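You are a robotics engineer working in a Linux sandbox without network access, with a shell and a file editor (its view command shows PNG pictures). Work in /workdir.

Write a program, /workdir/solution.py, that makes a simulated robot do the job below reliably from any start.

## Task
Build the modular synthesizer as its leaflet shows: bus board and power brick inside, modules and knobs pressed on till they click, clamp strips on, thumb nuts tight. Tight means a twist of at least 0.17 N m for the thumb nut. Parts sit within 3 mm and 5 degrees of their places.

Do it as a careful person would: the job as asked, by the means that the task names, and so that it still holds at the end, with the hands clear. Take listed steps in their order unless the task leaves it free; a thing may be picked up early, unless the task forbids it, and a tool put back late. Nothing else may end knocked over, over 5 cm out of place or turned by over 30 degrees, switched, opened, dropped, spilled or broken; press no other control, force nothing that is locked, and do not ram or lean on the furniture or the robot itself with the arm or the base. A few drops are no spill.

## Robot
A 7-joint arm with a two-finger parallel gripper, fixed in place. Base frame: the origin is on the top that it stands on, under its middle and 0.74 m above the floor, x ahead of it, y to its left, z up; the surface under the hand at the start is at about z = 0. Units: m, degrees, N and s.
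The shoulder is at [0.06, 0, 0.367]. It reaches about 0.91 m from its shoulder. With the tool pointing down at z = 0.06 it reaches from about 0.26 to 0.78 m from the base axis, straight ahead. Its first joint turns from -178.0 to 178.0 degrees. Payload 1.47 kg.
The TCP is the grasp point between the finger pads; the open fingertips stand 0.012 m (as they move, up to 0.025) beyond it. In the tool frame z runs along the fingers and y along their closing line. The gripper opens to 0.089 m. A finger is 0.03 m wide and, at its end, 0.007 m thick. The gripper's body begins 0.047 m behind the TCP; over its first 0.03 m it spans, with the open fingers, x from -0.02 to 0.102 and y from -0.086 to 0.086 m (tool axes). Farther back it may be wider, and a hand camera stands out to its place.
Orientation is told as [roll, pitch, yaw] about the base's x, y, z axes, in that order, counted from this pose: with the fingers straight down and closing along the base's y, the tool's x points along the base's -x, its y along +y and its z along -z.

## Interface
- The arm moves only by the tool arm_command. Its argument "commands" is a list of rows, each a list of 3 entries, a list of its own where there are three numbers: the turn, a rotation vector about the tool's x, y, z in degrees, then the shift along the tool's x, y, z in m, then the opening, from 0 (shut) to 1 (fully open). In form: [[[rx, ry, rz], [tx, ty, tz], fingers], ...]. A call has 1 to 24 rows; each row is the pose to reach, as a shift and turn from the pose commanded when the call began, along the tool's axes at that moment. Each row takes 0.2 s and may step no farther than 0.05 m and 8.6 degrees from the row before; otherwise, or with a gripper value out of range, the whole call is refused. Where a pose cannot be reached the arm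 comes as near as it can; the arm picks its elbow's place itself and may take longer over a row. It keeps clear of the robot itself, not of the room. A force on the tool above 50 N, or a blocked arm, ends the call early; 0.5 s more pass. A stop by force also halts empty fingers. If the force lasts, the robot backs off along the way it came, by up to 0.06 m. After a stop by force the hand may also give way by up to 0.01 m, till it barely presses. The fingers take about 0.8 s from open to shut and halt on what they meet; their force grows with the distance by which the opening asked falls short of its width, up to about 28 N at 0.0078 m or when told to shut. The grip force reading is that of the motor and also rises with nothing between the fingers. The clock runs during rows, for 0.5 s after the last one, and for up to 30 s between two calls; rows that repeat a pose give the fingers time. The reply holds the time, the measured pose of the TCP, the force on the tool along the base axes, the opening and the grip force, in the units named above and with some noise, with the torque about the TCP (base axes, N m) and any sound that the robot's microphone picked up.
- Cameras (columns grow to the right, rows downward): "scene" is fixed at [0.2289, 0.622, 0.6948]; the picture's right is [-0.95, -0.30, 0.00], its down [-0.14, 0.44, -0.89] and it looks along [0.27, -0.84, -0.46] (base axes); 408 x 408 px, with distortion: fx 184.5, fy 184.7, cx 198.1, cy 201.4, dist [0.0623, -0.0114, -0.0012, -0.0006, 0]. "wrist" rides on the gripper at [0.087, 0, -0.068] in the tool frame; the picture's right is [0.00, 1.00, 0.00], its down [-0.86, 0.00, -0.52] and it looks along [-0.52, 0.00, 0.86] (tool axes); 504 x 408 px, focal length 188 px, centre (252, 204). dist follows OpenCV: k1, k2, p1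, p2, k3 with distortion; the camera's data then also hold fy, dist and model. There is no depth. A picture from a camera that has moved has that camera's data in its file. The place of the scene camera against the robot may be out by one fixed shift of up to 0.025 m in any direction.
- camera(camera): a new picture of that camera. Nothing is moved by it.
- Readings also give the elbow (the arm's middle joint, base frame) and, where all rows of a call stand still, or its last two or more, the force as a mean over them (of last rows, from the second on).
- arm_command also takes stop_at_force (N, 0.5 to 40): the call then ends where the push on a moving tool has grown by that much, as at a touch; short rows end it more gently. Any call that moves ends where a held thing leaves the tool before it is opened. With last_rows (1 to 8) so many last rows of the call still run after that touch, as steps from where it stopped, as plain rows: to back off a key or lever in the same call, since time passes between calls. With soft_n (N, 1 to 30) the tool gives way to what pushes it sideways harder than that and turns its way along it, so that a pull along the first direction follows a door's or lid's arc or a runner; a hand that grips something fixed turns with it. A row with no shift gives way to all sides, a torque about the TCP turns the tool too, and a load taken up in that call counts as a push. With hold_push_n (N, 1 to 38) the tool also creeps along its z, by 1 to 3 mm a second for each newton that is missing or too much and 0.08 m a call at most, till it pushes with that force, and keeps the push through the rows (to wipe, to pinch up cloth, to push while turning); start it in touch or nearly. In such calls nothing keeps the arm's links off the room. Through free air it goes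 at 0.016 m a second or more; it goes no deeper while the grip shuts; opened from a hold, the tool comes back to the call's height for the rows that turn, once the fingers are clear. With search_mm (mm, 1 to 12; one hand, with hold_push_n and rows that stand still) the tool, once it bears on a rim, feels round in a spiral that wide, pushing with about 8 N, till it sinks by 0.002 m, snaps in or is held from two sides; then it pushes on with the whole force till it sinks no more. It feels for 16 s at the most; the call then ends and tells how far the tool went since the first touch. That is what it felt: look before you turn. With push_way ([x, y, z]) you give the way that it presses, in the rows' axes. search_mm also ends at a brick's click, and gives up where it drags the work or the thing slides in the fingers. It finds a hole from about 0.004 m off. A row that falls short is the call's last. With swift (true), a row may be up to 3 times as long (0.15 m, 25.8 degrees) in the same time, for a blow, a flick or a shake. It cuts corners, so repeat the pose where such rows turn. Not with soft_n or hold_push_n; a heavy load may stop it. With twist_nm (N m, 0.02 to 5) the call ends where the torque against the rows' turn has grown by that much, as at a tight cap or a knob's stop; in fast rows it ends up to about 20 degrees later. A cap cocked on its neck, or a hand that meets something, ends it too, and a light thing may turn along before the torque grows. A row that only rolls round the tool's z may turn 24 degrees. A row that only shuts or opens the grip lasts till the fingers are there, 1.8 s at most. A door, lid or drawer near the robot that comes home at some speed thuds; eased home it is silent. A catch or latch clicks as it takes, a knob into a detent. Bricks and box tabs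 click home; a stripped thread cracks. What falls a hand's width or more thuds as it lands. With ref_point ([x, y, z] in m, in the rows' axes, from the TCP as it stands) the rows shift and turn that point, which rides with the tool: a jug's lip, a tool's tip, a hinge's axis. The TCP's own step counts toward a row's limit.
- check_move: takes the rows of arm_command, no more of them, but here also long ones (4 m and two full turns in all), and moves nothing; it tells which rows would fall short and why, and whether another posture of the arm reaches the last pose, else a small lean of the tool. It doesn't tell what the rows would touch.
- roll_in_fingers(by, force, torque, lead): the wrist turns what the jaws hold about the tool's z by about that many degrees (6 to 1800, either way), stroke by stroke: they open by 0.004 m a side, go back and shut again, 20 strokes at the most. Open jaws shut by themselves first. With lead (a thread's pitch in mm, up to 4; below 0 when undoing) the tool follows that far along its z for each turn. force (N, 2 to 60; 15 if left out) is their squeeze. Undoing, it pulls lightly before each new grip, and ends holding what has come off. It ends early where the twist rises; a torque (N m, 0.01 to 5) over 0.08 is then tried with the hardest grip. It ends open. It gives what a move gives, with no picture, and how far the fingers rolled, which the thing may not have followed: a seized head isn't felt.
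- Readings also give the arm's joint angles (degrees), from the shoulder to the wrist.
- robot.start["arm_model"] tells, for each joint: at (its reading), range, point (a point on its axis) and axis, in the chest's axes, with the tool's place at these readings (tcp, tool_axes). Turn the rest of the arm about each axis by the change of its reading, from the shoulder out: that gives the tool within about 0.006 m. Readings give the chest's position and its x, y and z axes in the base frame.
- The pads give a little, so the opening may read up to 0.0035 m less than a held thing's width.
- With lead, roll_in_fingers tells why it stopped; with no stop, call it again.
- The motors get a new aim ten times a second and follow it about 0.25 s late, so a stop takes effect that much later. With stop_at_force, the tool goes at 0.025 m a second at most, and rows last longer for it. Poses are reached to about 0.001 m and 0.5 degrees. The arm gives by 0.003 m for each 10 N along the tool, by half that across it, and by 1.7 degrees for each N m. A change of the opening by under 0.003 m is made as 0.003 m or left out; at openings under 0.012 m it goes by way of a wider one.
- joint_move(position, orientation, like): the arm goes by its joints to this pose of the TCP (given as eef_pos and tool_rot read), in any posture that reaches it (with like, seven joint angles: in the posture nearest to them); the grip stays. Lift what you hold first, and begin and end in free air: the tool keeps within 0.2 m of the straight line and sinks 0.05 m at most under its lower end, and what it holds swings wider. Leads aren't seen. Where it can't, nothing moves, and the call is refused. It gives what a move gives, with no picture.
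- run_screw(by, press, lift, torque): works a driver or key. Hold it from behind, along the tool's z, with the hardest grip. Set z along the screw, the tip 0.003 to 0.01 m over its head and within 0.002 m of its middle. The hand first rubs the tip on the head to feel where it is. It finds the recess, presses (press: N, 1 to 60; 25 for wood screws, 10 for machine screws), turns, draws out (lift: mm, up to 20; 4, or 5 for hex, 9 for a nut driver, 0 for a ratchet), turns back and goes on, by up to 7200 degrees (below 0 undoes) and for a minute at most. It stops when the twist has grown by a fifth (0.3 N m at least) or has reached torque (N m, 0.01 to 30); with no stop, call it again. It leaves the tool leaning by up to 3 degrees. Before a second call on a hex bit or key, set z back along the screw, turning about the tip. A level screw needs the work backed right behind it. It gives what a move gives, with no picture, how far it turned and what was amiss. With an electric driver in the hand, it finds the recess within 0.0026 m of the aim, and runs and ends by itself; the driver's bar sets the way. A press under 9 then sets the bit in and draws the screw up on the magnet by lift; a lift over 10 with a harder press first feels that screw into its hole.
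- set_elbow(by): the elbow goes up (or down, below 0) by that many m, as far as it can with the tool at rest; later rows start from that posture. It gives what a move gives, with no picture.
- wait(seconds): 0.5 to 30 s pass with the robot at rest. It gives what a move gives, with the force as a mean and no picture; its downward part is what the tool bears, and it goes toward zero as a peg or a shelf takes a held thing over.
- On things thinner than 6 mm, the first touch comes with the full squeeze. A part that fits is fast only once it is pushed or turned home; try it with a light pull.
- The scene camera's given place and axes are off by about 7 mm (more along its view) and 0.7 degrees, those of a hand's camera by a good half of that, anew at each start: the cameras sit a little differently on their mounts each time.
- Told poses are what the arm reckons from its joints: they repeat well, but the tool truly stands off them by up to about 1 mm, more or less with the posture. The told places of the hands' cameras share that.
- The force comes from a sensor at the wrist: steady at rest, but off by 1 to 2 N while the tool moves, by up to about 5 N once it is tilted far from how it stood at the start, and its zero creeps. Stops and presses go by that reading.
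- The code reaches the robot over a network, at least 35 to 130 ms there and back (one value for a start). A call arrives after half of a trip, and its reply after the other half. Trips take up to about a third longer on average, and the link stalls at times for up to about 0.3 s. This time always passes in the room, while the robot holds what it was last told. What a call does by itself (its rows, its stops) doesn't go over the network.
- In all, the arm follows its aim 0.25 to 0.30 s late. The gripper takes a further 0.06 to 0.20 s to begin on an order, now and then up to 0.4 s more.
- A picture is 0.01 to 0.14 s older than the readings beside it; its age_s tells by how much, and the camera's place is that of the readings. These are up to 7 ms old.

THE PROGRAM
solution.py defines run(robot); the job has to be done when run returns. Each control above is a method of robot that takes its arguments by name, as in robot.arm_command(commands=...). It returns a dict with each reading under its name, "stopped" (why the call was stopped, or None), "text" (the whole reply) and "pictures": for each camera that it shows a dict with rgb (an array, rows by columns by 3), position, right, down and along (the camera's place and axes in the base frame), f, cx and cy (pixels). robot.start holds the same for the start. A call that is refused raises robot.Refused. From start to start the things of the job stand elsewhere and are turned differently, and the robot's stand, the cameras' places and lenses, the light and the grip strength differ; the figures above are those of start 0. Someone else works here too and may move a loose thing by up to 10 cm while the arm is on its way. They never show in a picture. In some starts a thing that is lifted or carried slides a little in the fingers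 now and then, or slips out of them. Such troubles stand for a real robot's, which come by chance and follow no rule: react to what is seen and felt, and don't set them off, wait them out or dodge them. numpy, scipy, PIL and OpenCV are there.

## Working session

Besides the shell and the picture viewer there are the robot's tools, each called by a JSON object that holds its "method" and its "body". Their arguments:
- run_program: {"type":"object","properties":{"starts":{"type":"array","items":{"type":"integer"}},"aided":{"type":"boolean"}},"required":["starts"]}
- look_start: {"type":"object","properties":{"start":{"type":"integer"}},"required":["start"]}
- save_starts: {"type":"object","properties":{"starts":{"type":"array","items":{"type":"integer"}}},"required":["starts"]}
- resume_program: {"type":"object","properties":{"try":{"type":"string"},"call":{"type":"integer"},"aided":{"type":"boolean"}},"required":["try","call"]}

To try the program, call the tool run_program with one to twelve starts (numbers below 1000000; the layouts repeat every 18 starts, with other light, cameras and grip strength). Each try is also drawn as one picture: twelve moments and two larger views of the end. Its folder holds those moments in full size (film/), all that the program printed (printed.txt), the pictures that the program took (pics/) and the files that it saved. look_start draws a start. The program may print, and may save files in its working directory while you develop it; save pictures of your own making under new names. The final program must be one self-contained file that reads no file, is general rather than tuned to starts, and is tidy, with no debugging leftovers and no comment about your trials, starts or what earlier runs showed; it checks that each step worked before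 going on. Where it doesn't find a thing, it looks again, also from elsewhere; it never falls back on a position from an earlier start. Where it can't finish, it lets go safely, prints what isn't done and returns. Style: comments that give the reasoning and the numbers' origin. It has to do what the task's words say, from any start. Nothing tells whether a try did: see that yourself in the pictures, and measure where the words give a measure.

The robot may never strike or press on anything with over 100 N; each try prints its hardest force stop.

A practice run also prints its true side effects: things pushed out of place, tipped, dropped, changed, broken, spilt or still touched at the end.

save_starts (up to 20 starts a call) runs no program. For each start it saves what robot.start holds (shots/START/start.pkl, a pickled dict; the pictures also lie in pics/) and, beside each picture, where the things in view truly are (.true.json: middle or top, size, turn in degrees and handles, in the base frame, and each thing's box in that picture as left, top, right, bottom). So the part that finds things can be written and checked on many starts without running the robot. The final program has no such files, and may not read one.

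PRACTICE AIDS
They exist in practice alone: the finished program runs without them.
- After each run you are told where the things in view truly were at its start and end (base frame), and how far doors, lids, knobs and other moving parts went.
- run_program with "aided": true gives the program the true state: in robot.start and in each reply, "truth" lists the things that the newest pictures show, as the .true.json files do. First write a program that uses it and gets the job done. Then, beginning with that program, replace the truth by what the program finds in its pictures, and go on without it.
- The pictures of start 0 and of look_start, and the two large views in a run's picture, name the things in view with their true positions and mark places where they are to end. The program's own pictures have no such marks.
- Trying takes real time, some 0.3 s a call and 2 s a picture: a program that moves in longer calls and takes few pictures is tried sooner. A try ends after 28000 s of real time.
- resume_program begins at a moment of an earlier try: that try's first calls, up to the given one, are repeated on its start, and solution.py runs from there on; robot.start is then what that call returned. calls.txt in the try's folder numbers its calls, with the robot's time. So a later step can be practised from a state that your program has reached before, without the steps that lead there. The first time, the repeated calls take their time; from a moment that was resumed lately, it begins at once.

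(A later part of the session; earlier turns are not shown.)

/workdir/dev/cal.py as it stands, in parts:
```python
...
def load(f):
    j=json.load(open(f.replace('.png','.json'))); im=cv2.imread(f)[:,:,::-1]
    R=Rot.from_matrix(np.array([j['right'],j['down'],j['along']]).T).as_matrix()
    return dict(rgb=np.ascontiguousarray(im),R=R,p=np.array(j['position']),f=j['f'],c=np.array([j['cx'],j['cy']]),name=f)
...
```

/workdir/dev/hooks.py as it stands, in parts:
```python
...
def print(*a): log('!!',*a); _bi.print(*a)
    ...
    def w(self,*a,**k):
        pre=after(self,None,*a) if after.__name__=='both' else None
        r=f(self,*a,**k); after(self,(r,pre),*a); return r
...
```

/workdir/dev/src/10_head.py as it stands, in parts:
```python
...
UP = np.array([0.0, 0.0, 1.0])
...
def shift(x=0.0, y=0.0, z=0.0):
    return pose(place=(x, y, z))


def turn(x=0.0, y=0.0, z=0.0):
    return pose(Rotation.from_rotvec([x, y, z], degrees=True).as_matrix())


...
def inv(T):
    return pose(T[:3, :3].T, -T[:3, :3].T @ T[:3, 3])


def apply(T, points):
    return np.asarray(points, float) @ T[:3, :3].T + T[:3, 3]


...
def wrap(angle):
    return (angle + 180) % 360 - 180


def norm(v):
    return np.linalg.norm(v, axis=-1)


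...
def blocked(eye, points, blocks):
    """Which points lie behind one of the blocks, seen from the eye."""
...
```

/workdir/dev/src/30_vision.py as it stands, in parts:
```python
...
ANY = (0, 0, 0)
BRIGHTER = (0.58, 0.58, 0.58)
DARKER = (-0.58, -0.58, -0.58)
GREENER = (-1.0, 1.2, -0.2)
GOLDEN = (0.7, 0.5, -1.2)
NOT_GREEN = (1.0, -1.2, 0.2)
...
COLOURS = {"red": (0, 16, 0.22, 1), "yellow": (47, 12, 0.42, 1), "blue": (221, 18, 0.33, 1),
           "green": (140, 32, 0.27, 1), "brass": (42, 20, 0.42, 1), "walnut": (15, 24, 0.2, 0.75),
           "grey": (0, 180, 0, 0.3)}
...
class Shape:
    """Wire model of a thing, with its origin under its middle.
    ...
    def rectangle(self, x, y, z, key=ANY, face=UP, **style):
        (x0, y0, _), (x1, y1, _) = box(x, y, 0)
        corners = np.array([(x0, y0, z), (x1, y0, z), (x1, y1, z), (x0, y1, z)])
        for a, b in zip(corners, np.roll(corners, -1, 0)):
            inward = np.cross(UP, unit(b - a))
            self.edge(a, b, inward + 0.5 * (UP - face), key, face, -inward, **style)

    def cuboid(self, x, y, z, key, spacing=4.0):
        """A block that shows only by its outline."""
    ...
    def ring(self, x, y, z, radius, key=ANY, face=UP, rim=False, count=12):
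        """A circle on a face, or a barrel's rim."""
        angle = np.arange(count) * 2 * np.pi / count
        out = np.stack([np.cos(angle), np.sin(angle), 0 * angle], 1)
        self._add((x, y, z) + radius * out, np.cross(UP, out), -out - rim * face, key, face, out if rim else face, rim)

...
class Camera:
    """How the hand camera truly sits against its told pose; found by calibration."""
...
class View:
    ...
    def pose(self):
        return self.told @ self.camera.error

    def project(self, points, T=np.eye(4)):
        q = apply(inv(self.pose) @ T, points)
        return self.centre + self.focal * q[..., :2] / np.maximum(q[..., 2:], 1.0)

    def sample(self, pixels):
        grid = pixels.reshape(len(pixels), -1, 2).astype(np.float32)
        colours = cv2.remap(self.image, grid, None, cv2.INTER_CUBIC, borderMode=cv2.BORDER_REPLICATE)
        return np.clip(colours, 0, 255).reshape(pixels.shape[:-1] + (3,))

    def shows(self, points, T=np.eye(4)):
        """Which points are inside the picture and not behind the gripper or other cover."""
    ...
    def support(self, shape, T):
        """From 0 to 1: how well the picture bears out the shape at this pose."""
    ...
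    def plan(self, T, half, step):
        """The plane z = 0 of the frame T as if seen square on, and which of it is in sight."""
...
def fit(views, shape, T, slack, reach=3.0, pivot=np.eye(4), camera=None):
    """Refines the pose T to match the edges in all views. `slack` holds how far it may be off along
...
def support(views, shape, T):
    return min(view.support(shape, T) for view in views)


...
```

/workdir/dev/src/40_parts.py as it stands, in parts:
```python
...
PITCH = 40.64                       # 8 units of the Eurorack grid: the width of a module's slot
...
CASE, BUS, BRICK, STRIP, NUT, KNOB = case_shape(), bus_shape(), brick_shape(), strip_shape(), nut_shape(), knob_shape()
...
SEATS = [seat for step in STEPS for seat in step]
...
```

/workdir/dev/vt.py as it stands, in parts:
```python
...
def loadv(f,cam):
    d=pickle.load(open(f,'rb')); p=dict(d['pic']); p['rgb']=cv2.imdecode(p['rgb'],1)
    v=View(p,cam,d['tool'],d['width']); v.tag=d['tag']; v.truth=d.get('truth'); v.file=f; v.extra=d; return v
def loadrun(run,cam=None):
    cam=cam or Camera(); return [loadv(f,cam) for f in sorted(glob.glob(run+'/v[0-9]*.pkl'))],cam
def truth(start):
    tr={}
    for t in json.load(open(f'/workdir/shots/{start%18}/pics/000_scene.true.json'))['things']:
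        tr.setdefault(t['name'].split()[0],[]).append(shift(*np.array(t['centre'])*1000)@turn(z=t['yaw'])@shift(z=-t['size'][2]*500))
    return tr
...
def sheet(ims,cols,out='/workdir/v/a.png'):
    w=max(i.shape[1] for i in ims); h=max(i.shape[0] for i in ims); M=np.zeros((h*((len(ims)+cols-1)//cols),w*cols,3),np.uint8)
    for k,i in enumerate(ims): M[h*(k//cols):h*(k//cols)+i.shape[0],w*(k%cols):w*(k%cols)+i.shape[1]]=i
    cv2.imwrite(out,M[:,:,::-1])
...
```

```bash
cd /workdir; grep ' arm_\| join' runs/008_start4/log.txt | sed 's/F \[[^]]*\]//' | cut -c1-130 | awk 'NR<=22 || NR%4==0' | head -60; python3 -c "
import pickle
d=pickle.load(open('shots/4/start.pkl','rb')); print(d['arm_model']); print(d['text'][:1500])"
```

```text
   3.5    #1 join0 [305.9 -257.1 329.5 y-39.9 T19.9]  w 88.7 [-48 -38   0 156   4  42 -10] 
   9.7    #3 arm_24 [-0.5 0.1 170.2 y94.9]  w 88.7 [-76   0  11 146   0  34 110] 
  10.7    #4 arm_2 [-0.2 -0.1 170.5 y95.0]  w 88.7 [-76   0  11 146   0  34 110] 
  14.9    #6 arm_17 [36.2 16.5 140.2 y-175.3 T20.1]  w 88.7 [-79  -3   4 162 -74   3  84] 
  17.4    #8 arm_8 [-45.7 -21.6 120.6 y-155.2]  w 88.7 [-94  18  28 137 -17  29  12] 
  20.6    #10 arm_12 [0.2 -1.0 169.8 y-85.0]  w 88.7 [-106    0   40  146    0   34  -70] 
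  24.2    #12 arm_14 [0.3 -0.5 120.4 y-5.1]  w 88.7 [-115   13   46  147  -22   26 -134] 
  30.7    #14 arm_24 [-270.1 -50.3 235.4 y-176.7]  w 88.7 [-77  42   8  72  -6  66  19] 
  31.7    #15 arm_2 [-270.2 -49.6 235.5 y-176.6]  w 88.7 [-77  42   8  72  -6  66  19] 
  40.4    #17 arm_20 [0.5 -195.1 233.5 y-87.3]  w 88.7 [-75  14  32 118 -10  51 -40] 
  50.7    #19 arm_22 [314.1 -51.6 232.5 y179.8]  w 88.7 [-65 -78  54 167  53  85  36] 
  55.5    #21 arm_23 [-102.8 -48.5 233.2 y116.5]  w 88.7 [-176  -55   93  114   58   74   50] out of reach, approached as far as t
  59.1    #23 arm_10 [1.7 126.2 234.0 y92.1 T0.4]  w 88.7 [-162  -55   72  145   55   71   52] 
  64.0    #25 arm_16 [215.8 142.0 231.8 y-172.1 T14.9]  w 88.7 [-118  -68   37  171   28   88  -28] 
  69.6    #27 arm_20 [251.3 -197.7 232.3 y-89.6 T0.4]  w 88.7 [-95 -41  75 141  46  61 -51] 
  75.2    #29 arm_16 [-249.4 -196.5 234.0 y-87.5]  w 88.7 [-68  57  18  48 -15  77 -56] 
  80.3    #31 arm_12 [4.3 23.3 232.9 y-94.6]  w 88.7 [-88 -11  20 145   5  45 -67] 
  84.0    #33 arm_9 [-64.2 -188.0 88.6 y-106.8]  w 88.7 [-68  37  19 110 -20  36 -20] 
  88.8    #35 arm_5 [-91.6 -242.6 72.8 y-107.3 T7.7]  w 20.0 [-65  52  21  85 -17  53 -22] 
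  96.4    #37 arm_10 [-87.7 -239.3 41.2 y-107.1 T7.0]  w 20.0 [-66  54  21  89 -17  45 -23] 
  97.8    #38 arm_2 [-87.7 -239.4 41.3 y-107.1 T7.1]  w 10.0 [-67  54  21  89 -17  45 -23] 
 100.8    #39 arm_12 [0.8 26.1 116.9 y-90.4]  w 10.0 [-97  10  27 149 -10  24 -60] 
 108.2    #42 arm_2 [0.8 25.9 42.8 y-89.6 T0.5]  w 15.2 [-89  25  14 145 -28  12 -49] 
 118.4    #49 arm_9 [-235.7 -127.9 35.7 y-169.2]  w 59.5 [-69  60   7  74  -8  46  20] 
 128.2    #55 arm_5 [0.6 -25.7 119.3 y-89.7 T1.3]  w 50.0 [-92  12  28 145 -11  24 -54] 
 143.6    #61 arm_2 [1.0 -26.3 40.9 y-89.5 T1.0]  w 55.3 [-82  28  15 142 -28  13 -41] 
 156.1    #68 arm_9 [-301.7 -142.8 57.3 y87.1]  w 20.0 [-62  81 -12  32  13  68 115] 
 167.3    #73 arm_2 [-81.8 1.4 80.9 y90.2]  w 15.2 [-56  26 -12 130  13  24 101] 
 174.1    #78 arm_7 hold_p=15 [-81.4 0.0 95.1 y90.5 T0.4]  w 0.0 [-55  24 -14 131  12  26 102] heard: snap
 186.1    #84 arm_10 [-297.7 -1.3 53.9 y87.8 T0.7]  w 20.0 [-67  61 -15  70  17  51  98] 
 197.2    #89 arm_2 [-40.7 0.2 81.3 y90.0 T0.4]  w 15.2 [-50  22 -16 138  16  22 101] 
 204.2    #94 arm_7 hold_p=15 [-41.8 0.1 96.6 y90.1]  w 0.0 [-48  20 -18 138  15  24 102] 
 211.0    #98 arm_1 [-40.1 -0.2 119.9 y90.1]  w 0.0 [-45  15 -21 139  12  27 104] 
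 231.9    #105 arm_23 [-251.4 125.1 233.9 y91.5]  w 0.0 [-71  32 -20  91  12  59  85] 
 243.1    #112 arm_2 [-218.4 173.4 52.3 y-160.8 T0.3]  w 10.0 [-94  43   3 104  -4  33 -18] 
 256.2    #117 arm_2 [-0.4 -0.1 113.0 y90.0 T0.5]  w 15.2 [-55  11  -9 146   3  24 113] 
 263.2    #122 arm_1 [0.1 -0.4 129.8 y90.0]  w 0.0 [-55   8 -10 147   3  26 113] 
 274.7    #128 arm_2 [-371.2 1.9 59.5 y177.2 T10.1]  w 22.0 [-78  71   1  52  -5  47  19] 
 286.8    #133 arm_2 [47.4 0.4 113.4 y-180.0 T10.1]  w 25.3 [-62   3  -3 161 -29   9  54] 
 295.0    #138 arm_7 hold_p=15 [39.8 -0.8 96.3 y-150.3 T0.5]  w 0.0 [-68   9   5 153  -2  18   0] 
 303.1    #142 arm_12 [-304.4 -131.0 87.1 y-172.7 T14.7]  w 0.0 [-62  57  -4  75  -2  34  20] 
 315.5    #148 arm_21 [85.4 -0.2 143.9 y180.0 T25.1]  w 22.0 [  69   21 -117  176  -14   -6   59] 
 326.1    #154 arm_11 [80.7 -0.0 112.3 y-149.8 T0.5]  w 25.3 [  92    0 -151  161    0   18    1] 
 332.5    #158 arm_1 [81.2 -0.2 131.6 y-150.3 T0.5]  w 0.0 [  89    5 -146  161    7   23   -4] 
 349.2    #165 arm_9 [2.7 -183.3 43.2 y177.2 T0.6]  w 26.0 [ 103  -40 -151  120  -40   30   76] 
 360.8    #169 arm_22 [-3.4 105.3 121.3 y-88.4 T0.7]  w 0.0 [  23  -17 -110  151  -37   28  -55] 
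 374.6    #176 arm_2 [-65.4 162.0 54.7 y109.0 T14.2]  w 16.0 [  43  -33 -144  137  -15   20   72] 
 387.0    #181 arm_2 [-19.5 57.6 109.1 y-179.5]  w 21.3 [  61  -15 -140  146  -24   24   33] 
 404.9    #188 arm_19 [-88.5 -123.6 88.9 y160.5 T30.0]  w 21.3 [  64  -77 -103  123 -113   86  120] 
 428.2    #196 arm_21 [-105.9 -105.0 116.1 y176.3 T14.9]  w 21.3 [  53  -98  -88  120 -111   94   86] 
{'at': [65.15, 50.09, -92.55, 117.69, 52.73, 74.4, 131.74], 'range': [[-175.0, 175.0], [-116.0, 118.0], [-175.0, 175.0], [-3.0, 181.0], [-175.0, 175.0], [-95.0, 178.0], [-175.0, 175.0]], 'point': [[0.06, 0.0, 0.0], [0.06, 0.0, 0.0], [0.1544, 0.2039, 0.188], [0.2014, 0.1805, 0.1898], [0.4757, -0.0337, 0.1433], [0.4757, -0.0337, 0.1433], [0.5265, -0.0904, 0.0464]], 'axis': [[0.0, 0.0, 1.0], [-0.9074, 0.4202, 0.0], [0.3223, 0.6961, 0.6416], [0.3096, 0.5629, -0.7663], [0.6423, -0.7181, -0.268], [0.7455, 0.6666, 0.0007], [0.0012, -0.0003, -1.0]], 'slides': [False, False, False, False, False, False, False], 'tcp': [0.5267, -0.0904, -0.1034], 'tool_axes': [[-1.0, -0.001, -0.0012], [-0.001, 1.0, -0.0003], [0.0012, -0.0003, -1.0]]}
time_s: 0.0
eef_pos: [0.5266, -0.0907, 0.2636]
tool_rot: [0.0, -0.1, 0.0]
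ft_force: [0.0, 0.0, 0.0]
moment: [0.0, 0.0, 0.0]
width: 0.0887
finger_force: 0.1
joint angles: [65.2, 50.1, -92.5, 117.7, 52.7, 74.4, 131.7]
elbow: [0.2011, 0.1799, 0.557]
chest position: [0.0001, -0.0001, 0.3671]
chest axes: [[1.0, -0.0004, 0.0], [0.0004, 1.0, 0.0], [0.0, 0.0, 1.0]]
```

```bash
cd /workdir; cat > solution.py <<'EOF'
def run(robot):
    skip=('joint angles','elbow','joints allow','chest','ft_force')
    def show(r): print(' | '.join(l for l in r['text'].split('\n') if not l.startswith(skip)), '|| stopped =', r['stopped'], [k for k in r if k not in ('text','pictures')][8:]); return r
    show(robot.start)
    for k in range(3):
        r=show(robot.roll_in_fingers(by=720, torque=0.24, lead=1.0))
    r=show(robot.roll_in_fingers(by=60, torque=0.24))
EOF
```

```text
(no output)
```

{"method": "resume_program", "body": {"try": "008_start8", "call": 222, "aided": true}}

```text
start 8: the program ran to its end; ended at 656 s after 4 calls; force stops 0; side effects: none; picture: runs/009_start8/film.png
truly, at the start (base frame, m): synthesizer case middle [0.22, -0.4, 0.034], turned 90.0 degrees; bus board middle [0.472, -0.314, 0.012], turned 111.0 degrees; power brick middle [0.359, -0.62, 0.013], turned 90.0 degrees; clamp strip middle [0.389, -0.414, 0.022], turned 91.0 degrees; clamp strip middle [0.342, -0.415, 0.022], turned 91.0 degrees; red oscillator module middle [0.36, -0.696, 0.026], turned 90.0 degrees; blue filter module middle [0.218, -0.695, 0.026], turned 90.0 degrees; yellow envelope module middle [0.214, -0.608, 0.026], turned 102.0 degrees; white mixer module middle [0.359, -0.772, 0.026], turned 90.0 degrees; green delay module middle [0.217, -0.771, 0.026], turned 90.0 degrees; thumb nut middle [0.167, -0.191, 0.011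], turned 84.0 degrees; thumb nut middle [0.172, -0.142, 0.011], turned 84.0 degrees; thumb nut middle [0.177, -0.092, 0.011], turned 84.0 degrees; thumb nut middle [0.182, -0.042, 0.011], turned 84.0 degrees; encoder knob middle [0.276, -0.203, 0.013], turned 84.0 degrees; encoder knob middle [0.281, -0.153, 0.013], turned 84.0 degrees
truly, at the end (base frame, m): synthesizer case middle [0.22, -0.4, 0.034], turned 90.0 degrees; clamp strip middle [0.162, -0.4, 0.054], turned 90.0 degrees; clamp strip middle [0.278, -0.401, 0.054], turned 90.0 degrees; red oscillator module middle [0.22, -0.482, 0.05], turned 90.0 degrees; blue filter module middle [0.22, -0.441, 0.05], turned 90.0 degrees; yellow envelope module middle [0.22, -0.4, 0.05], turned 90.0 degrees; white mixer module middle [0.22, -0.319, 0.05], turned 90.0 degrees; green delay module middle [0.22, -0.36, 0.05], turned 90.0 degrees; thumb nut middle [0.162, -0.522, 0.064], turned -24.0 degrees; thumb nut middle [0.172, -0.142, 0.011], turned 84.0 degrees; thumb nut middle [0.177, -0.092, 0.011], turned 84.0 degrees; thumb nut middle [0.182, -0.042, 0.011], turned 84.0 degrees; encoder knob middle [0.276, -0.203, 0.013], turned 84.0 degrees; encoder knob middle [0.287, -0.103, 0.013], turned 84.0 degrees; encoder knob middle [0.222, -0.197, 0.013], turned 84.0 degrees; module tray middle [0.289, -0.696, 0.007], turned 90.0 degrees
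time_s: 598.8 | eef_pos: [0.1626, -0.5219, 0.088] | tool_rot: [0.4, -0.4, -96.5] | mean force: [0.22, 0.02, -0.2] | moment: [-0.02, 0.05, 0.02] | width: 0.036 | finger_force: 0.2 | fingers rolled: 920.0 | strokes: 6 || stopped = None ['finger_force', 'joint angles', 'elbow', 'chest position', 'chest axes', 'fingers rolled', 'strokes', 'truth', 'arm_model']
time_s: 622.4 | eef_pos: [0.1613, -0.5219, 0.0881] | tool_rot: [-0.1, -0.5, -36.1] | mean force: [0.36, 0.1, -0.25] | moment: [-0.01, 0.05, 0.01] | width: 0.036 | finger_force: 0.1 | fingers rolled: 134.0 | strokes: 3 | stopped: the twist at the wrist rose to the torque asked for || stopped = the twist at the wrist rose to the torque asked for ['finger_force', 'joint angles', 'elbow', 'chest position', 'chest axes', 'fingers rolled', 'strokes', 'truth']
time_s: 633.8 | eef_pos: [0.1616, -0.5221, 0.0879] | tool_rot: [0.0, -0.6, -39.8] | mean force: [0.4, 0.08, -0.07] | moment: [0.01, 0.03, 0.01] | width: 0.036 | finger_force: 0.0 | fingers rolled: 1.0 | strokes: 2 | stopped: the twist at the wrist rose to the torque asked for || stopped = the twist at the wrist rose to the torque asked for ['finger_force', 'joint angles', 'elbow', 'chest position', 'chest axes', 'fingers rolled', 'strokes', 'truth']
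time_s: 645.0 | eef_pos: [0.1617, -0.5222, 0.0877] | tool_rot: [0.0, -0.6, -39.9] | mean force: [0.72, 0.04, -0.12] | moment: [-0.01, 0.09, 0.01] | width: 0.036 | finger_force: 0.0 | fingers rolled: 1.0 | strokes: 2 | stopped: the twist at the wrist rose to the torque asked for || stopped = the twist at the wrist rose to the torque asked for ['finger_force', 'joint angles', 'elbow', 'chest position', 'chest axes', 'fingers rolled', 'strokes', 'truth']
time_s: 656.4 | eef_pos: [0.1619, -0.5226, 0.0877] | tool_rot: [0.0, -0.6, -40.7] | mean force: [0.5, 0.31, 0.03] | moment: [-0.03, 0.03, 0.01] | width: 0.036 | finger_force: 0.0 | fingers rolled: 1.0 | strokes: 2 | stopped: the twist at the wrist rose to the torque asked for || stopped = the twist at the wrist rose to the torque asked for ['finger_force', 'joint angles', 'elbow', 'chest position', 'chest axes', 'fingers rolled', 'strokes', 'truth']
```

```bash
cd /workdir; cat > /tmp/l.py <<'EOF'
exec(open('/workdir/dev/vt.py').read())
import collections
names=collections.defaultdict(list)
for s in range(18):
    th={}
    for f in ('scene','wrist'):
        J=json.load(open(f'/workdir/shots/{s}/pics/000_{f}.true.json'))
        for t in J['things']: th[(t['name'],tuple(t.get('centre',t.get('top'))))]=t
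    th=list(th.values())
    c=[t for t in th if t['name'].startswith('synth')][0]
    C=shift(c['centre'][0]*1000,c['centre'][1]*1000,0)@turn(z=c['yaw'])
    line=f"{s:2d} case {C[0,3]:.0f},{C[1,3]:.0f} y{c['yaw']:.0f}: "
    for t in th:
        p=apply(inv(C),np.array(t.get('centre',t.get('top')))*1000)
        names[t['name']].append((p,t.get('size')))
        if t['name'].split()[0] in('bus','power','yellow','clamp','parts','wooden'): line+=f"{t['name'][:3]}({p[0]:.0f},{p[1]:.0f},{p[2]:.0f},y{wrap(t['yaw']-c['yaw']):.0f}) "
    print(line)
for n,v in names.items():
    P=np.array([p for p,_ in v]); print(n,len(v),P.min(0).round(),P.max(0).round(),v[0][1])
EOF
python3 /tmp/l.py; ls v start0/pics
```

```text
 0 case 474,-163 y135: bus(-27,-264,16,y-173) pow(-228,-107,13,y59) cla(-19,-170,22,y7) cla(-25,-124,22,y7) yel(-221,11,26,y0) 
 1 case 474,-163 y135: bus(-91,-262,20,y-17) pow(-221,-130,13,y0) cla(-13,-195,22,y-1) cla(-13,-148,22,y-1) yel(-221,11,26,y0) 
 2 case 440,-121 y134: bus(-30,-252,22,y-17) pow(-243,-128,13,y-6) cla(-17,-167,22,y-3) cla(-15,-120,22,y-3) yel(-228,12,26,y-6) 
 3 case 474,-163 y135: bus(-11,-223,25,y-3) pow(-231,-156,13,y-15) cla(-8,-168,22,y-3) cla(-6,-121,22,y-3) yel(-221,11,26,y0) 
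 4 case 220,-350 y90: bus(-86,-240,17,y-17) pow(-237,-126,13,y-79) cla(22,-184,22,y-3) cla(24,-137,22,y-3) yel(-217,175,22,y109) 
 5 case 474,-163 y135: bus(155,-238,16,y171) pow(-203,-182,13,y112) cla(14,-188,22,y8) cla(8,-141,22,y8) yel(-211,2,26,y0) 
 6 case 470,-155 y136: bus(-18,-247,25,y7) pow(-239,-142,13,y65) cla(-25,-192,22,y7) cla(-30,-146,22,y7) yel(-229,18,26,y-1) 
 7 case 220,-350 y90: bus(-20,-244,25,y-3) pow(-221,-130,13,y0) cla(-18,-189,22,y-3) cla(-16,-142,22,y-3) yel(-221,11,26,y0) 
 8 case 220,-400 y90: bus(86,-252,12,y21) pow(-220,-139,13,y0) cla(-14,-169,22,y1) cla(-15,-122,22,y1) yel(-208,6,26,y12) 
 9 case 474,-155 y137: bus(5,-235,25,y4) pow(-211,-105,13,y83) cla(0,-180,22,y4) cla(-4,-134,22,y4) yel(-226,25,26,y-2) 
10 case 226,-339 y92: bus(-1,-250,25,y-7) pow(-252,-121,13,y6) cla(-6,-179,22,y-2) cla(-5,-132,22,y-2) yel(-231,25,26,y-2) 
11 case 467,-150 y136: bus(-3,-204,25,y-1) pow(-238,-148,13,y86) cla(-2,-149,22,y-1) cla(-1,-103,22,y-1) yel(-234,20,26,y-1) 
12 case 220,-350 y90: bus(-124,-289,10,y-7) pow(-197,-103,13,y-90) cla(-2,-186,22,y4) cla(-5,-139,22,y4) yel(-247,133,22,y84) 
13 case 474,-163 y135: bus(-23,-266,15,y178) pow(-230,-142,13,y-73) cla(-8,-170,22,y-2) cla(-7,-123,22,y-2) yel(-221,11,26,y0) 
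14 case 220,-350 y90: bus(-70,-268,19,y175) pow(-231,-172,13,y43) cla(-23,-181,22,y2) cla(-25,-134,22,y2) yel(-221,11,26,y0) 
15 case 474,-163 y135: bus(-148,-230,16,y-176) pow(-206,-112,13,y54) cla(-20,-177,22,y4) cla(-23,-129,22,y4) yel(-212,27,26,y-3) 
16 case 474,-163 y135: bus(17,-240,25,y-4) pow(-221,-130,13,y0) cla(21,-186,22,y-4) cla(24,-139,22,y-4) yel(-221,11,26,y0) 
17 case 474,-163 y135: bus(15,-241,25,y0) pow(-217,-170,13,y-53) cla(15,-186,22,y0) cla(15,-139,22,y0) yel(-221,11,26,y0) 
synthesizer case 18 [-0. -0. 34.] [ 0.  0. 34.] [0.28, 0.145, 0.068]
bus board 18 [-148. -289.   10.] [ 155. -204.   25.] [0.185, 0.04, 0.013]
power brick 18 [-252. -182.   13.] [-197. -103.   13.] [0.05, 0.036, 0.018]
clamp strip 36 [ -30. -195.   22.] [  24. -103.   22.] [0.268, 0.016, 0.008]
red oscillator module 18 [-319. -141.   26.] [-286. -114.   26.] [0.04, 0.129, 0.044]
blue filter module 18 [-310.    1.   26.] [-287.   28.   26.] [0.04, 0.129, 0.044]
yellow envelope module 18 [-247.    2.   22.] [-208.  175.   26.] [0.04, 0.129, 0.044]
white mixer module 18 [-395. -141.   26.] [-363. -112.   26.] [0.04, 0.129, 0.044]
green delay module 18 [-386.    1.   26.] [-363.   30.   26.] [0.04, 0.129, 0.044]
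thumb nut 70 [195.  18.  11.] [366.  53.  11.] [0.024, 0.024, 0.014]
encoder knob 37 [193. -88.  13.] [308. -30.  13.] [0.02, 0.02, 0.017]
strip rest 1 [  22. -193.    9.] [  22. -193.    9.] [0.26, 0.136, 0.018]
start0/pics:
000_scene.json
000_scene.png
000_wrist.json
000_wrist.png

v:
a.png
b.png
s0.png
w0.png
w1.png
```

View /workdir/runs/008_start8/film.png

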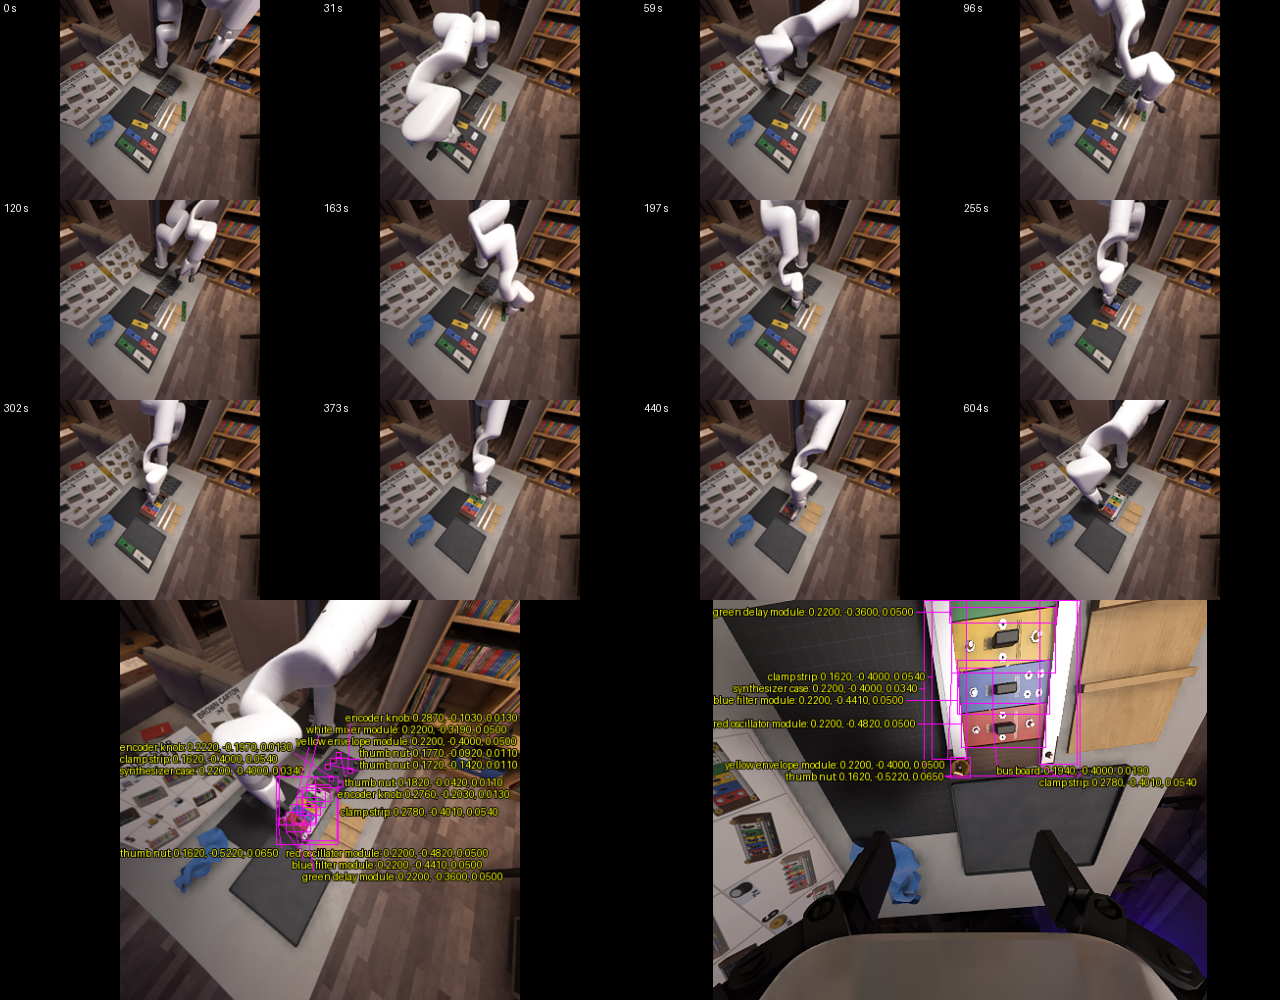

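```bash
cd /workdir; cat > /tmp/b.py <<'EOF'
exec(open('/workdir/dev/vt.py').read())
ims=[]
for s in (0,4,8,14):
    vs,cam=loadrun(f'runs/008_start{s}')
    cam.error=vs[-1].extra['error']
    k=[i for i,v in enumerate(vs) if v.tag=='take'][0]
    T=[p for n,p in vs[k].extra['loose'] if n=='bus board'][0]
    for v in (vs[k-1],vs[k]):
        im,seen,_=v.plan(T@shift(z=2),(110,45),0.25)
        ims.append((255*(im[::-1]/255)**(1/1.3)).astype(np.uint8))
sheet(ims,2)
EOF
python3 /tmp/b.py && echo ok
```

```text
ok
```

View /workdir/v/a.png

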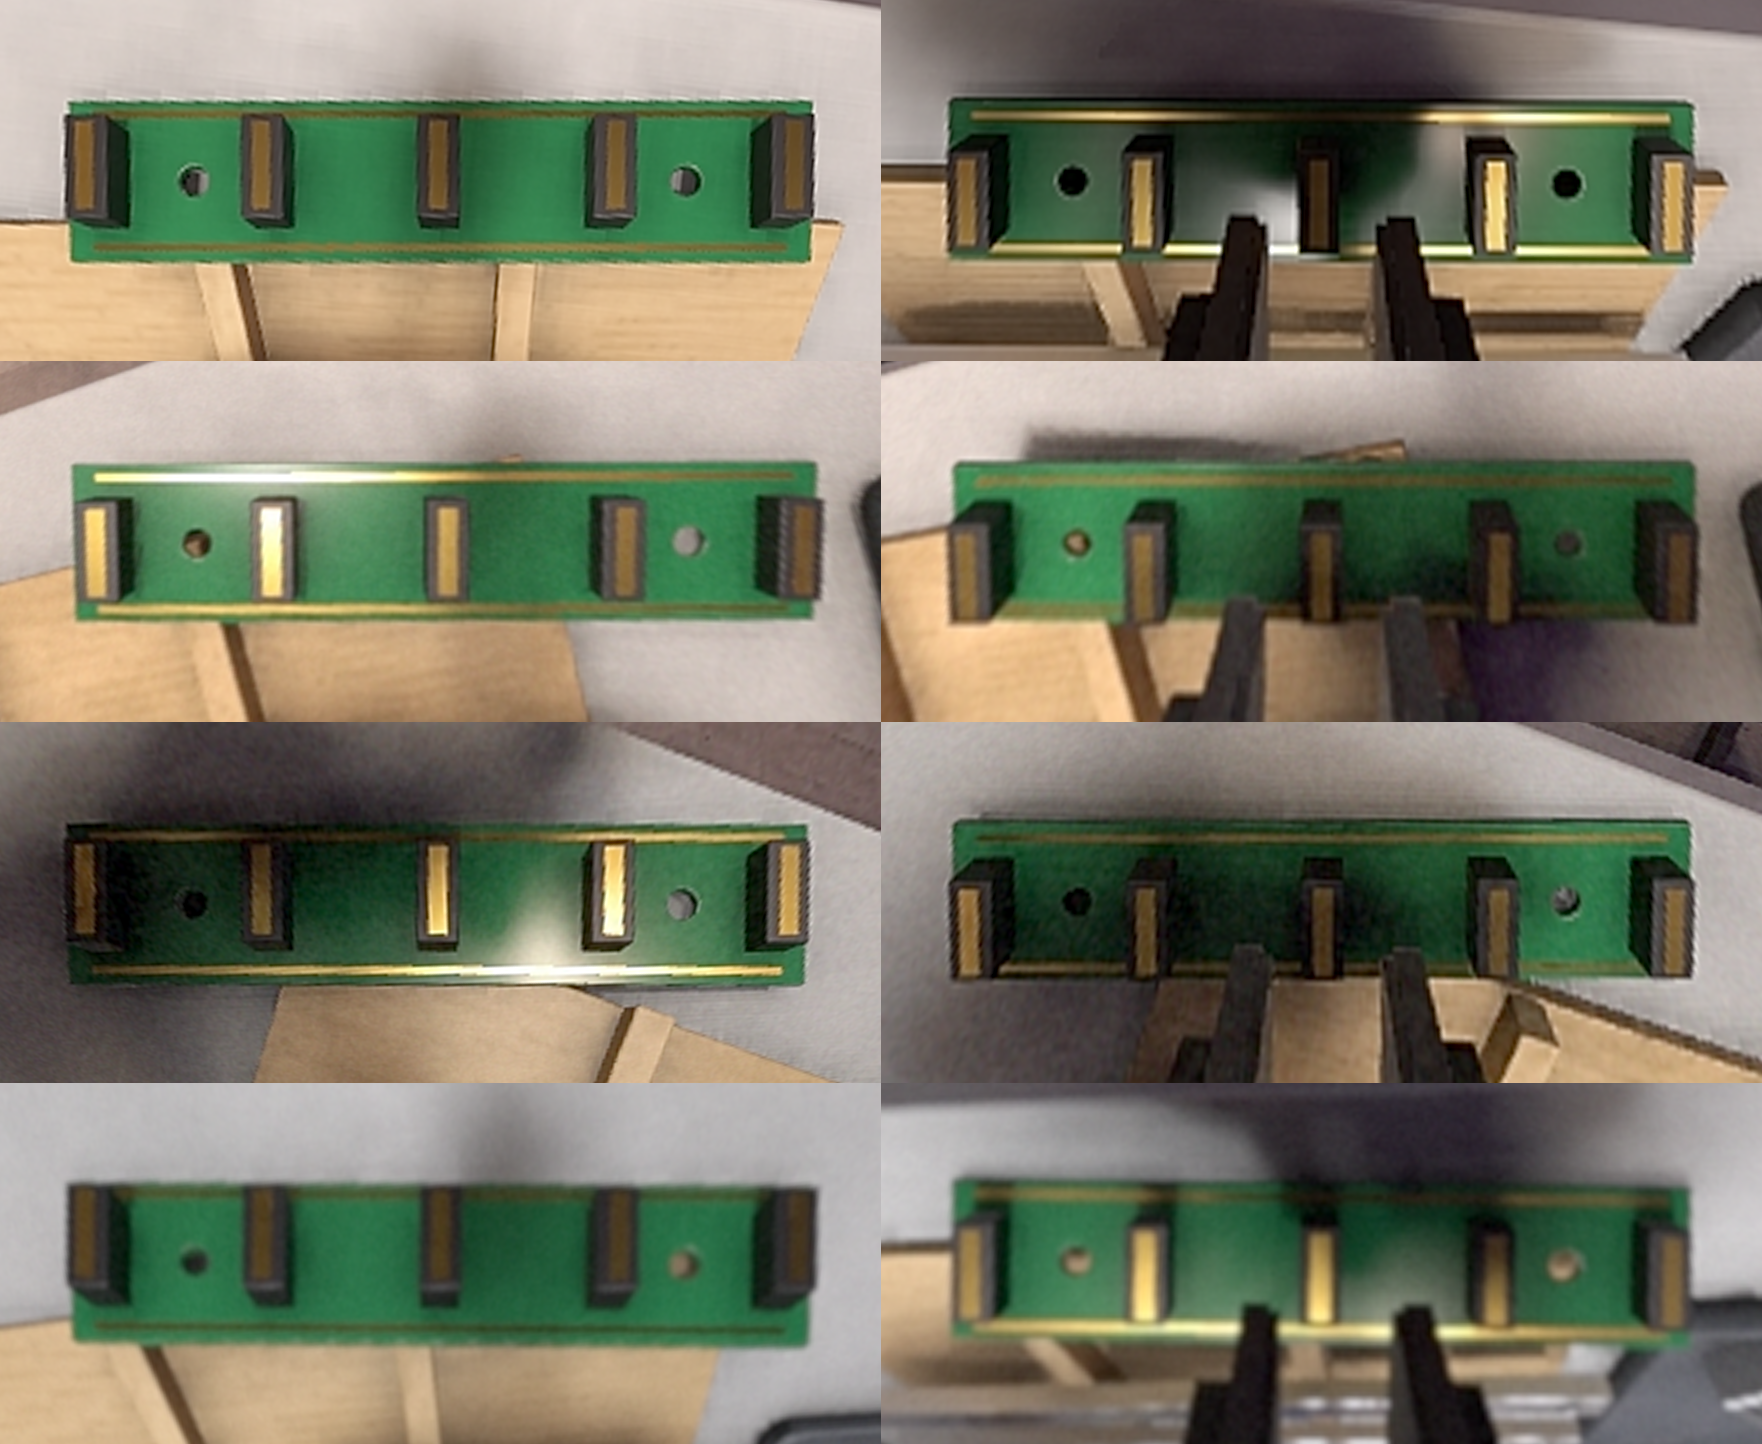

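```bash
cd /workdir; cat > dev/mk.py <<'EOF'
# mk.py runs... : collects (file, shape name, fitted pose) for things whose pose the program itself confirmed or the truth tells
exec(open('/workdir/dev/vt.py').read())
import os
SH={s.shape.name.split()[0]:s.shape for s in SEATS}; SH['encoder']=KNOB
for run in sys.argv[1:]:
    vs,cam=loadrun(run); 
    if 'error' not in vs[-1].extra: continue
    cam.error=vs[-1].extra['error']; out=[]
    for v in vs:
        if v.tag in('find_case','calibrate') or not v.truth: continue
        things=v.truth['things'] if isinstance(v.truth,dict) else v.truth
        for t in things:
            k=t['name'].split()[0]
            if k not in SH or 'centre' not in t or t['name']=='module tray': continue
            S=SH[k]; T=shift(*np.array(t['centre'])*1000)@turn(z=t['yaw'])@shift(z=-t['size'][2]*500)
            if v.extra['load'] and norm((v.tool@v.extra['load'][1]-T)[:3,3])<20: held=True
            else: held=False
            incase=norm((v.extra['case']-T)[:2,3])<150 and abs(apply(inv(v.extra['case']),T[:3,3])[1])<73
            if incase and not held and k in('bus','power') and len(v.extra['built'])>2: continue
            if S is BUS and not incase:
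                P=[p for w in vs if w.tag=='take' for n,p in w.extra['loose'] if n=='bus board']
                if not held and (not P or norm((P[0]-T)[:3,3])>12): continue
                if not held: T=P[0]
            if v.shows(S.samples[:,0],T).mean()<0.7: continue
            d=norm(v.pose[:3,3]-T[:3,3])
            if d>360: continue
            T=fit([v],S,T,(2,2,1.5,.3,.3,1 if S.symmetry else .01),4)
            out.append((v.file,S.name,T,d,'held' if held else 'case' if incase else 'loose'))
    pickle.dump((cam.error,out),open(run+'/gt.pkl','wb')); print(run,len(out))
EOF
python3 dev/mk.py runs/008_start*
cat > dev/ev.py <<'EOF'
import collections
def gts(runs):
    SH={s.shape.name:s.shape for s in SEATS}
    for run in runs:
        err,out=pickle.load(open(run+'/gt.pkl','rb')); cam=Camera(); cam.error=err; last=None
        for f,n,T,d,where in out:
            if last is None or last.file!=f: last=loadv(f,cam)
            yield last,SH[n],T,d,where
def table(res):
    for k in sorted(res): 
        a=np.array(res[k]); print(f"{str(k):48s} n={len(a):4d}",np.percentile(a,[0,2,10,50,90,100],axis=0).T.round(2).tolist())
EOF
cat > /tmp/e1.py <<'EOF'
exec(open('/workdir/dev/vt.py').read()); exec(open('/workdir/dev/ev.py').read())
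res=collections.defaultdict(list); col=collections.defaultdict(list)
for v,S,T,d,where in gts(sorted(glob.glob('runs/008_start*'))):
    for c,spots in S.paints:
        spots=spots[v.shows(spots,T)&~blocked(apply(inv(T),v.pose[:3,3]),spots+.5*UP,S.blocks)]
        if len(spots)>2:
            hsv=cv2.cvtColor(v.sample(v.project(spots,T)).reshape(-1,1,3),cv2.COLOR_RGB2HSV).reshape(-1,3)
            col[S.name].append(np.r_[np.median(wrap(hsv[:,0]-COLOURS[c][0]))+COLOURS[c][0],np.median(hsv[:,1:],0)])
    p=S.paints; S.paints=[]; res[S.name if 'module' not in S.name else 'module','near' if d<220 else 'far',where].append(v.support(S,T)); S.paints=p
table(res); table(col)
EOF
python3 /tmp/e1.py
```

```text
Traceback (most recent call last):
  File "/workdir/dev/mk.py", line 16, in <module>
    if v.extra['load'] and norm((v.tool@v.extra['load'][1]-T)[:3,3])<20: held=True
                                 ^^^^^^
AttributeError: 'View' object has no attribute 'tool'
Traceback (most recent call last):
  File "/tmp/e1.py", line 3, in <module>
    for v,S,T,d,where in gts(sorted(glob.glob('runs/008_start*'))):
                         ~~~^^^^^^^^^^^^^^^^^^^^^^^^^^^^^^^^^^^^^^
  File "<string>", line 5, in gts
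FileNotFoundError: [Errno 2] No such file or directory: 'runs/008_start0/gt.pkl'
```

```bash
cd /workdir; sed -i "s/v.tool@v.extra/v.extra['tool']@v.extra/" dev/mk.py; python3 dev/mk.py runs/008_start*; python3 /tmp/e1.py
```

```text
runs/008_start0 118
runs/008_start14 419
runs/008_start4 212
runs/008_start8 217
('bus board', 'far', 'case')                     n=  46 [0.15, 0.15, 0.16, 0.34, 0.41, 0.44]
('bus board', 'far', 'loose')                    n=   9 [0.43, 0.44, 0.44, 0.56, 0.63, 0.76]
('bus board', 'near', 'case')                    n=  28 [0.33, 0.33, 0.34, 0.38, 0.59, 0.68]
('bus board', 'near', 'held')                    n=   4 [0.58, 0.58, 0.58, 0.61, 0.65, 0.65]
('bus board', 'near', 'loose')                   n=   9 [0.5, 0.51, 0.55, 0.61, 0.66, 0.75]
('clamp strip', 'far', 'case')                   n=   5 [0.68, 0.69, 0.72, 0.76, 0.8, 0.8]
('clamp strip', 'far', 'loose')                  n= 102 [0.51, 0.69, 0.75, 0.86, 0.96, 0.99]
('clamp strip', 'near', 'case')                  n=   3 [0.83, 0.83, 0.83, 0.84, 0.89, 0.9]
('clamp strip', 'near', 'loose')                 n=  29 [0.37, 0.41, 0.68, 0.91, 0.95, 0.96]
('knob', 'far', 'loose')                         n=  69 [0.16, 0.59, 0.63, 0.86, 0.97, 0.98]
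('knob', 'near', 'loose')                        n=   1 [0.98, 0.98, 0.98, 0.98, 0.98, 0.98]
('module', 'far', 'case')                        n=  74 [0.52, 0.63, 0.7, 0.85, 0.91, 0.95]
('module', 'far', 'loose')                       n= 178 [0.65, 0.71, 0.74, 0.9, 0.98, 1.0]
('module', 'near', 'case')                       n= 112 [0.65, 0.7, 0.74, 0.89, 0.94, 0.98]
('module', 'near', 'held')                       n=  12 [0.74, 0.75, 0.78, 0.83, 0.86, 0.86]
('module', 'near', 'loose')                      n=  62 [0.75, 0.77, 0.82, 0.94, 0.98, 0.98]
('power brick', 'far', 'case')                   n=  58 [0.35, 0.38, 0.4, 0.91, 0.97, 0.98]
('power brick', 'far', 'loose')                  n=  17 [0.68, 0.71, 0.83, 0.96, 0.99, 1.0]
('power brick', 'near', 'case')                  n=   4 [0.92, 0.92, 0.93, 0.96, 0.97, 0.97]
('power brick', 'near', 'held')                  n=   8 [0.84, 0.84, 0.84, 0.99, 0.99, 0.99]
('power brick', 'near', 'loose')                 n=   8 [0.9, 0.91, 0.95, 0.99, 1.0, 1.0]
('thumb nut', 'far', 'loose')                    n= 118 [0.49, 0.53, 0.71, 0.82, 0.89, 0.95]
('thumb nut', 'near', 'case')                    n=   2 [0.79, 0.79, 0.8, 0.85, 0.89, 0.91]
('thumb nut', 'near', 'held')                    n=   1 [0.82, 0.82, 0.82, 0.82, 0.82, 0.82]
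('thumb nut', 'near', 'loose')                   n=   7 [0.73, 0.73, 0.73, 0.79, 0.85, 0.85]
blue module                                      n= 100 [[222.07, 222.17, 222.36, 223.86, 229.75, 249.74], [0.18, 0.33, 0.49, 0.66, 0.69, 0.73], [39.08, 48.05, 65.69, 186.56, 210.87, 253.0]]
bus board                                        n=  96 [[14.22, 18.86, 118.9, 135.23, 140.37, 143.2], [0.1, 0.11, 0.22, 0.63, 0.69, 0.72], [40.22, 61.82, 86.07, 104.91, 127.04, 240.57]]
clamp strip                                      n= 139 [[-165.55, -150.56, -99.85, -22.44, 15.06, 43.79], [0.0, 0.0, 0.01, 0.05, 0.14, 0.23], [42.46, 68.17, 100.18, 176.96, 254.43, 255.0]]
green module                                     n=  43 [[118.68, 120.46, 123.03, 129.51, 133.46, 134.02], [0.32, 0.35, 0.38, 0.48, 0.53, 0.57], [36.24, 37.15, 77.64, 114.73, 154.27, 196.32]]
knob                                             n=  69 [[-163.42, -161.37, -143.99, -4.04, 16.76, 107.51], [0.0, 0.0, 0.0, 0.06, 0.21, 0.27], [77.59, 82.67, 98.23, 137.37, 255.0, 255.0]]
power brick                                      n=  95 [[-178.9, -151.97, -122.67, -79.55, 5.48, 60.0], [0.0, 0.0, 0.0, 0.03, 0.09, 0.24], [47.98, 51.12, 89.98, 242.3, 255.0, 255.0]]
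red module                                       n= 132 [[-7.1, -3.07, -0.96, 2.64, 3.88, 8.74], [0.29, 0.39, 0.49, 0.68, 0.82, 0.86], [26.52, 35.93, 39.1, 196.93, 245.12, 254.78]]
thumb nut                                        n= 128 [[31.11, 33.26, 34.2, 36.94, 40.08, 54.14], [0.13, 0.22, 0.44, 0.62, 0.77, 0.89], [22.79, 41.69, 56.5, 103.27, 164.28, 252.56]]
white module                                     n=  46 [[-55.45, -5.55, 6.32, 20.44, 28.73, 62.0], [0.0, 0.0, 0.02, 0.08, 0.13, 0.21], [122.11, 128.05, 133.76, 205.57, 254.63, 255.0]]
yellow module                                    n= 117 [[28.9, 31.25, 34.36, 45.26, 46.95, 60.02], [0.35, 0.49, 0.66, 0.76, 0.82, 0.85], [44.54, 51.53, 65.79, 229.89, 253.98, 254.97]]
```

```bash
cd /workdir; cat > /tmp/e2.py <<'EOF'
exec(open('/workdir/dev/vt.py').read()); exec(open('/workdir/dev/ev.py').read())
data=[(v,T,d,w) for v,S,T,d,w in gts(sorted(glob.glob('runs/008_start*'))) if S.name=='bus board' and (w!='case' or len(v.extra['built'])<2)]
def mk(k1,k2,k3,k4,gold=True):
    shape = Shape("bus board", 2, 180)
    shape.cuboid(92.3, 20, (0, 2), k1)
    for x in PITCH * np.arange(-2, 3):
        shape.cuboid((x - 5, x + 5), 11.3, (2, 12.5), k2)
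        if gold: shape.rectangle((x - 2.1, x + 2.1), 10, 12.8, k3)
    for x in (-61, 61): shape.ring(x, 0, 2, 3.4, k4, count=8)
    return shape
A=np.array
V={'old':mk(GREENER,NOT_GREEN,GOLDEN,NOT_GREEN),
'x2':mk(2*A(GREENER),2*A(NOT_GREEN),2*A(GOLDEN),2*A(NOT_GREEN)),
'any':mk(ANY,ANY,ANY,ANY),
'anyhue':mk(ANY,(0.6,-1.6,0),(1.2,0.6,-0.8),ANY),
'anyhue2':mk(ANY,(0.3,-1.4,0),(1.2,0.4,-0.4),ANY),
'anyhue3':mk(ANY,(0.3,-1.4,0),(1.2,0.4,-0.4),ANY,False),
'g':mk(2*A(GREENER),(0.3,-1.4,0),(1.2,0.4,-0.4),ANY),
'dark':mk(ANY,DARKER,BRIGHTER,ANY)}
res=collections.defaultdict(list)
for n,S in V.items():
    for v,T,d,w in data:
        T2=fit([v],S,T,(2,2,1.5,.3,.3,1),3)
        off=np.mean([v.support(S,T2@shift(*o)) for o in ((7,6,0),(-14,9,0),(20,-5,0),(8,0,0),(0,5,0))])
        res[n,'near' if d<220 else 'far'].append((v.support(S,T2),off))
table(res)
EOF
python3 /tmp/e2.py
```

```text
('any', 'far')                                   n=  15 [[0.56, 0.56, 0.57, 0.76, 0.9, 0.93], [0.29, 0.32, 0.39, 0.43, 0.54, 0.56]]
('any', 'near')                                  n=  17 [[0.77, 0.77, 0.79, 0.89, 0.94, 0.95], [0.31, 0.32, 0.35, 0.42, 0.52, 0.58]]
('anyhue', 'far')                                n=  15 [[0.47, 0.47, 0.48, 0.78, 0.93, 0.93], [0.2, 0.21, 0.24, 0.32, 0.38, 0.4]]
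('anyhue', 'near')                               n=  17 [[0.79, 0.79, 0.79, 0.87, 0.92, 0.96], [0.2, 0.21, 0.22, 0.3, 0.35, 0.37]]
('anyhue2', 'far')                               n=  15 [[0.48, 0.48, 0.49, 0.77, 0.93, 0.93], [0.21, 0.22, 0.25, 0.33, 0.39, 0.41]]
('anyhue2', 'near')                              n=  17 [[0.79, 0.79, 0.79, 0.87, 0.92, 0.95], [0.2, 0.21, 0.22, 0.3, 0.35, 0.38]]
('anyhue3', 'far')                               n=  15 [[0.49, 0.5, 0.51, 0.84, 0.91, 0.92], [0.22, 0.23, 0.27, 0.35, 0.41, 0.43]]
('anyhue3', 'near')                              n=  17 [[0.73, 0.73, 0.75, 0.84, 0.9, 0.94], [0.21, 0.22, 0.24, 0.31, 0.38, 0.39]]
('dark', 'far')                                  n=  15 [[0.49, 0.49, 0.49, 0.71, 0.92, 0.93], [0.24, 0.25, 0.28, 0.36, 0.44, 0.45]]
('dark', 'near')                                 n=  17 [[0.72, 0.72, 0.75, 0.85, 0.92, 0.94], [0.21, 0.22, 0.25, 0.32, 0.39, 0.41]]
('g', 'far')                                     n=  15 [[0.47, 0.47, 0.48, 0.74, 0.9, 0.91], [0.18, 0.18, 0.19, 0.27, 0.35, 0.37]]
('g', 'near')                                    n=  17 [[0.76, 0.76, 0.78, 0.85, 0.89, 0.93], [0.19, 0.19, 0.21, 0.26, 0.32, 0.36]]
('old', 'far')                                   n=  15 [[0.31, 0.31, 0.31, 0.46, 0.6, 0.77], [0.1, 0.1, 0.1, 0.14, 0.19, 0.19]]
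('old', 'near')                                  n=  17 [[0.51, 0.53, 0.57, 0.61, 0.67, 0.75], [0.13, 0.13, 0.15, 0.16, 0.2, 0.24]]
('x2', 'far')                                    n=  15 [[0.37, 0.37, 0.38, 0.55, 0.73, 0.83], [0.16, 0.16, 0.16, 0.22, 0.26, 0.27]]
('x2', 'near')                                   n=  17 [[0.59, 0.61, 0.65, 0.69, 0.73, 0.81], [0.18, 0.18, 0.19, 0.22, 0.29, 0.34]]
```

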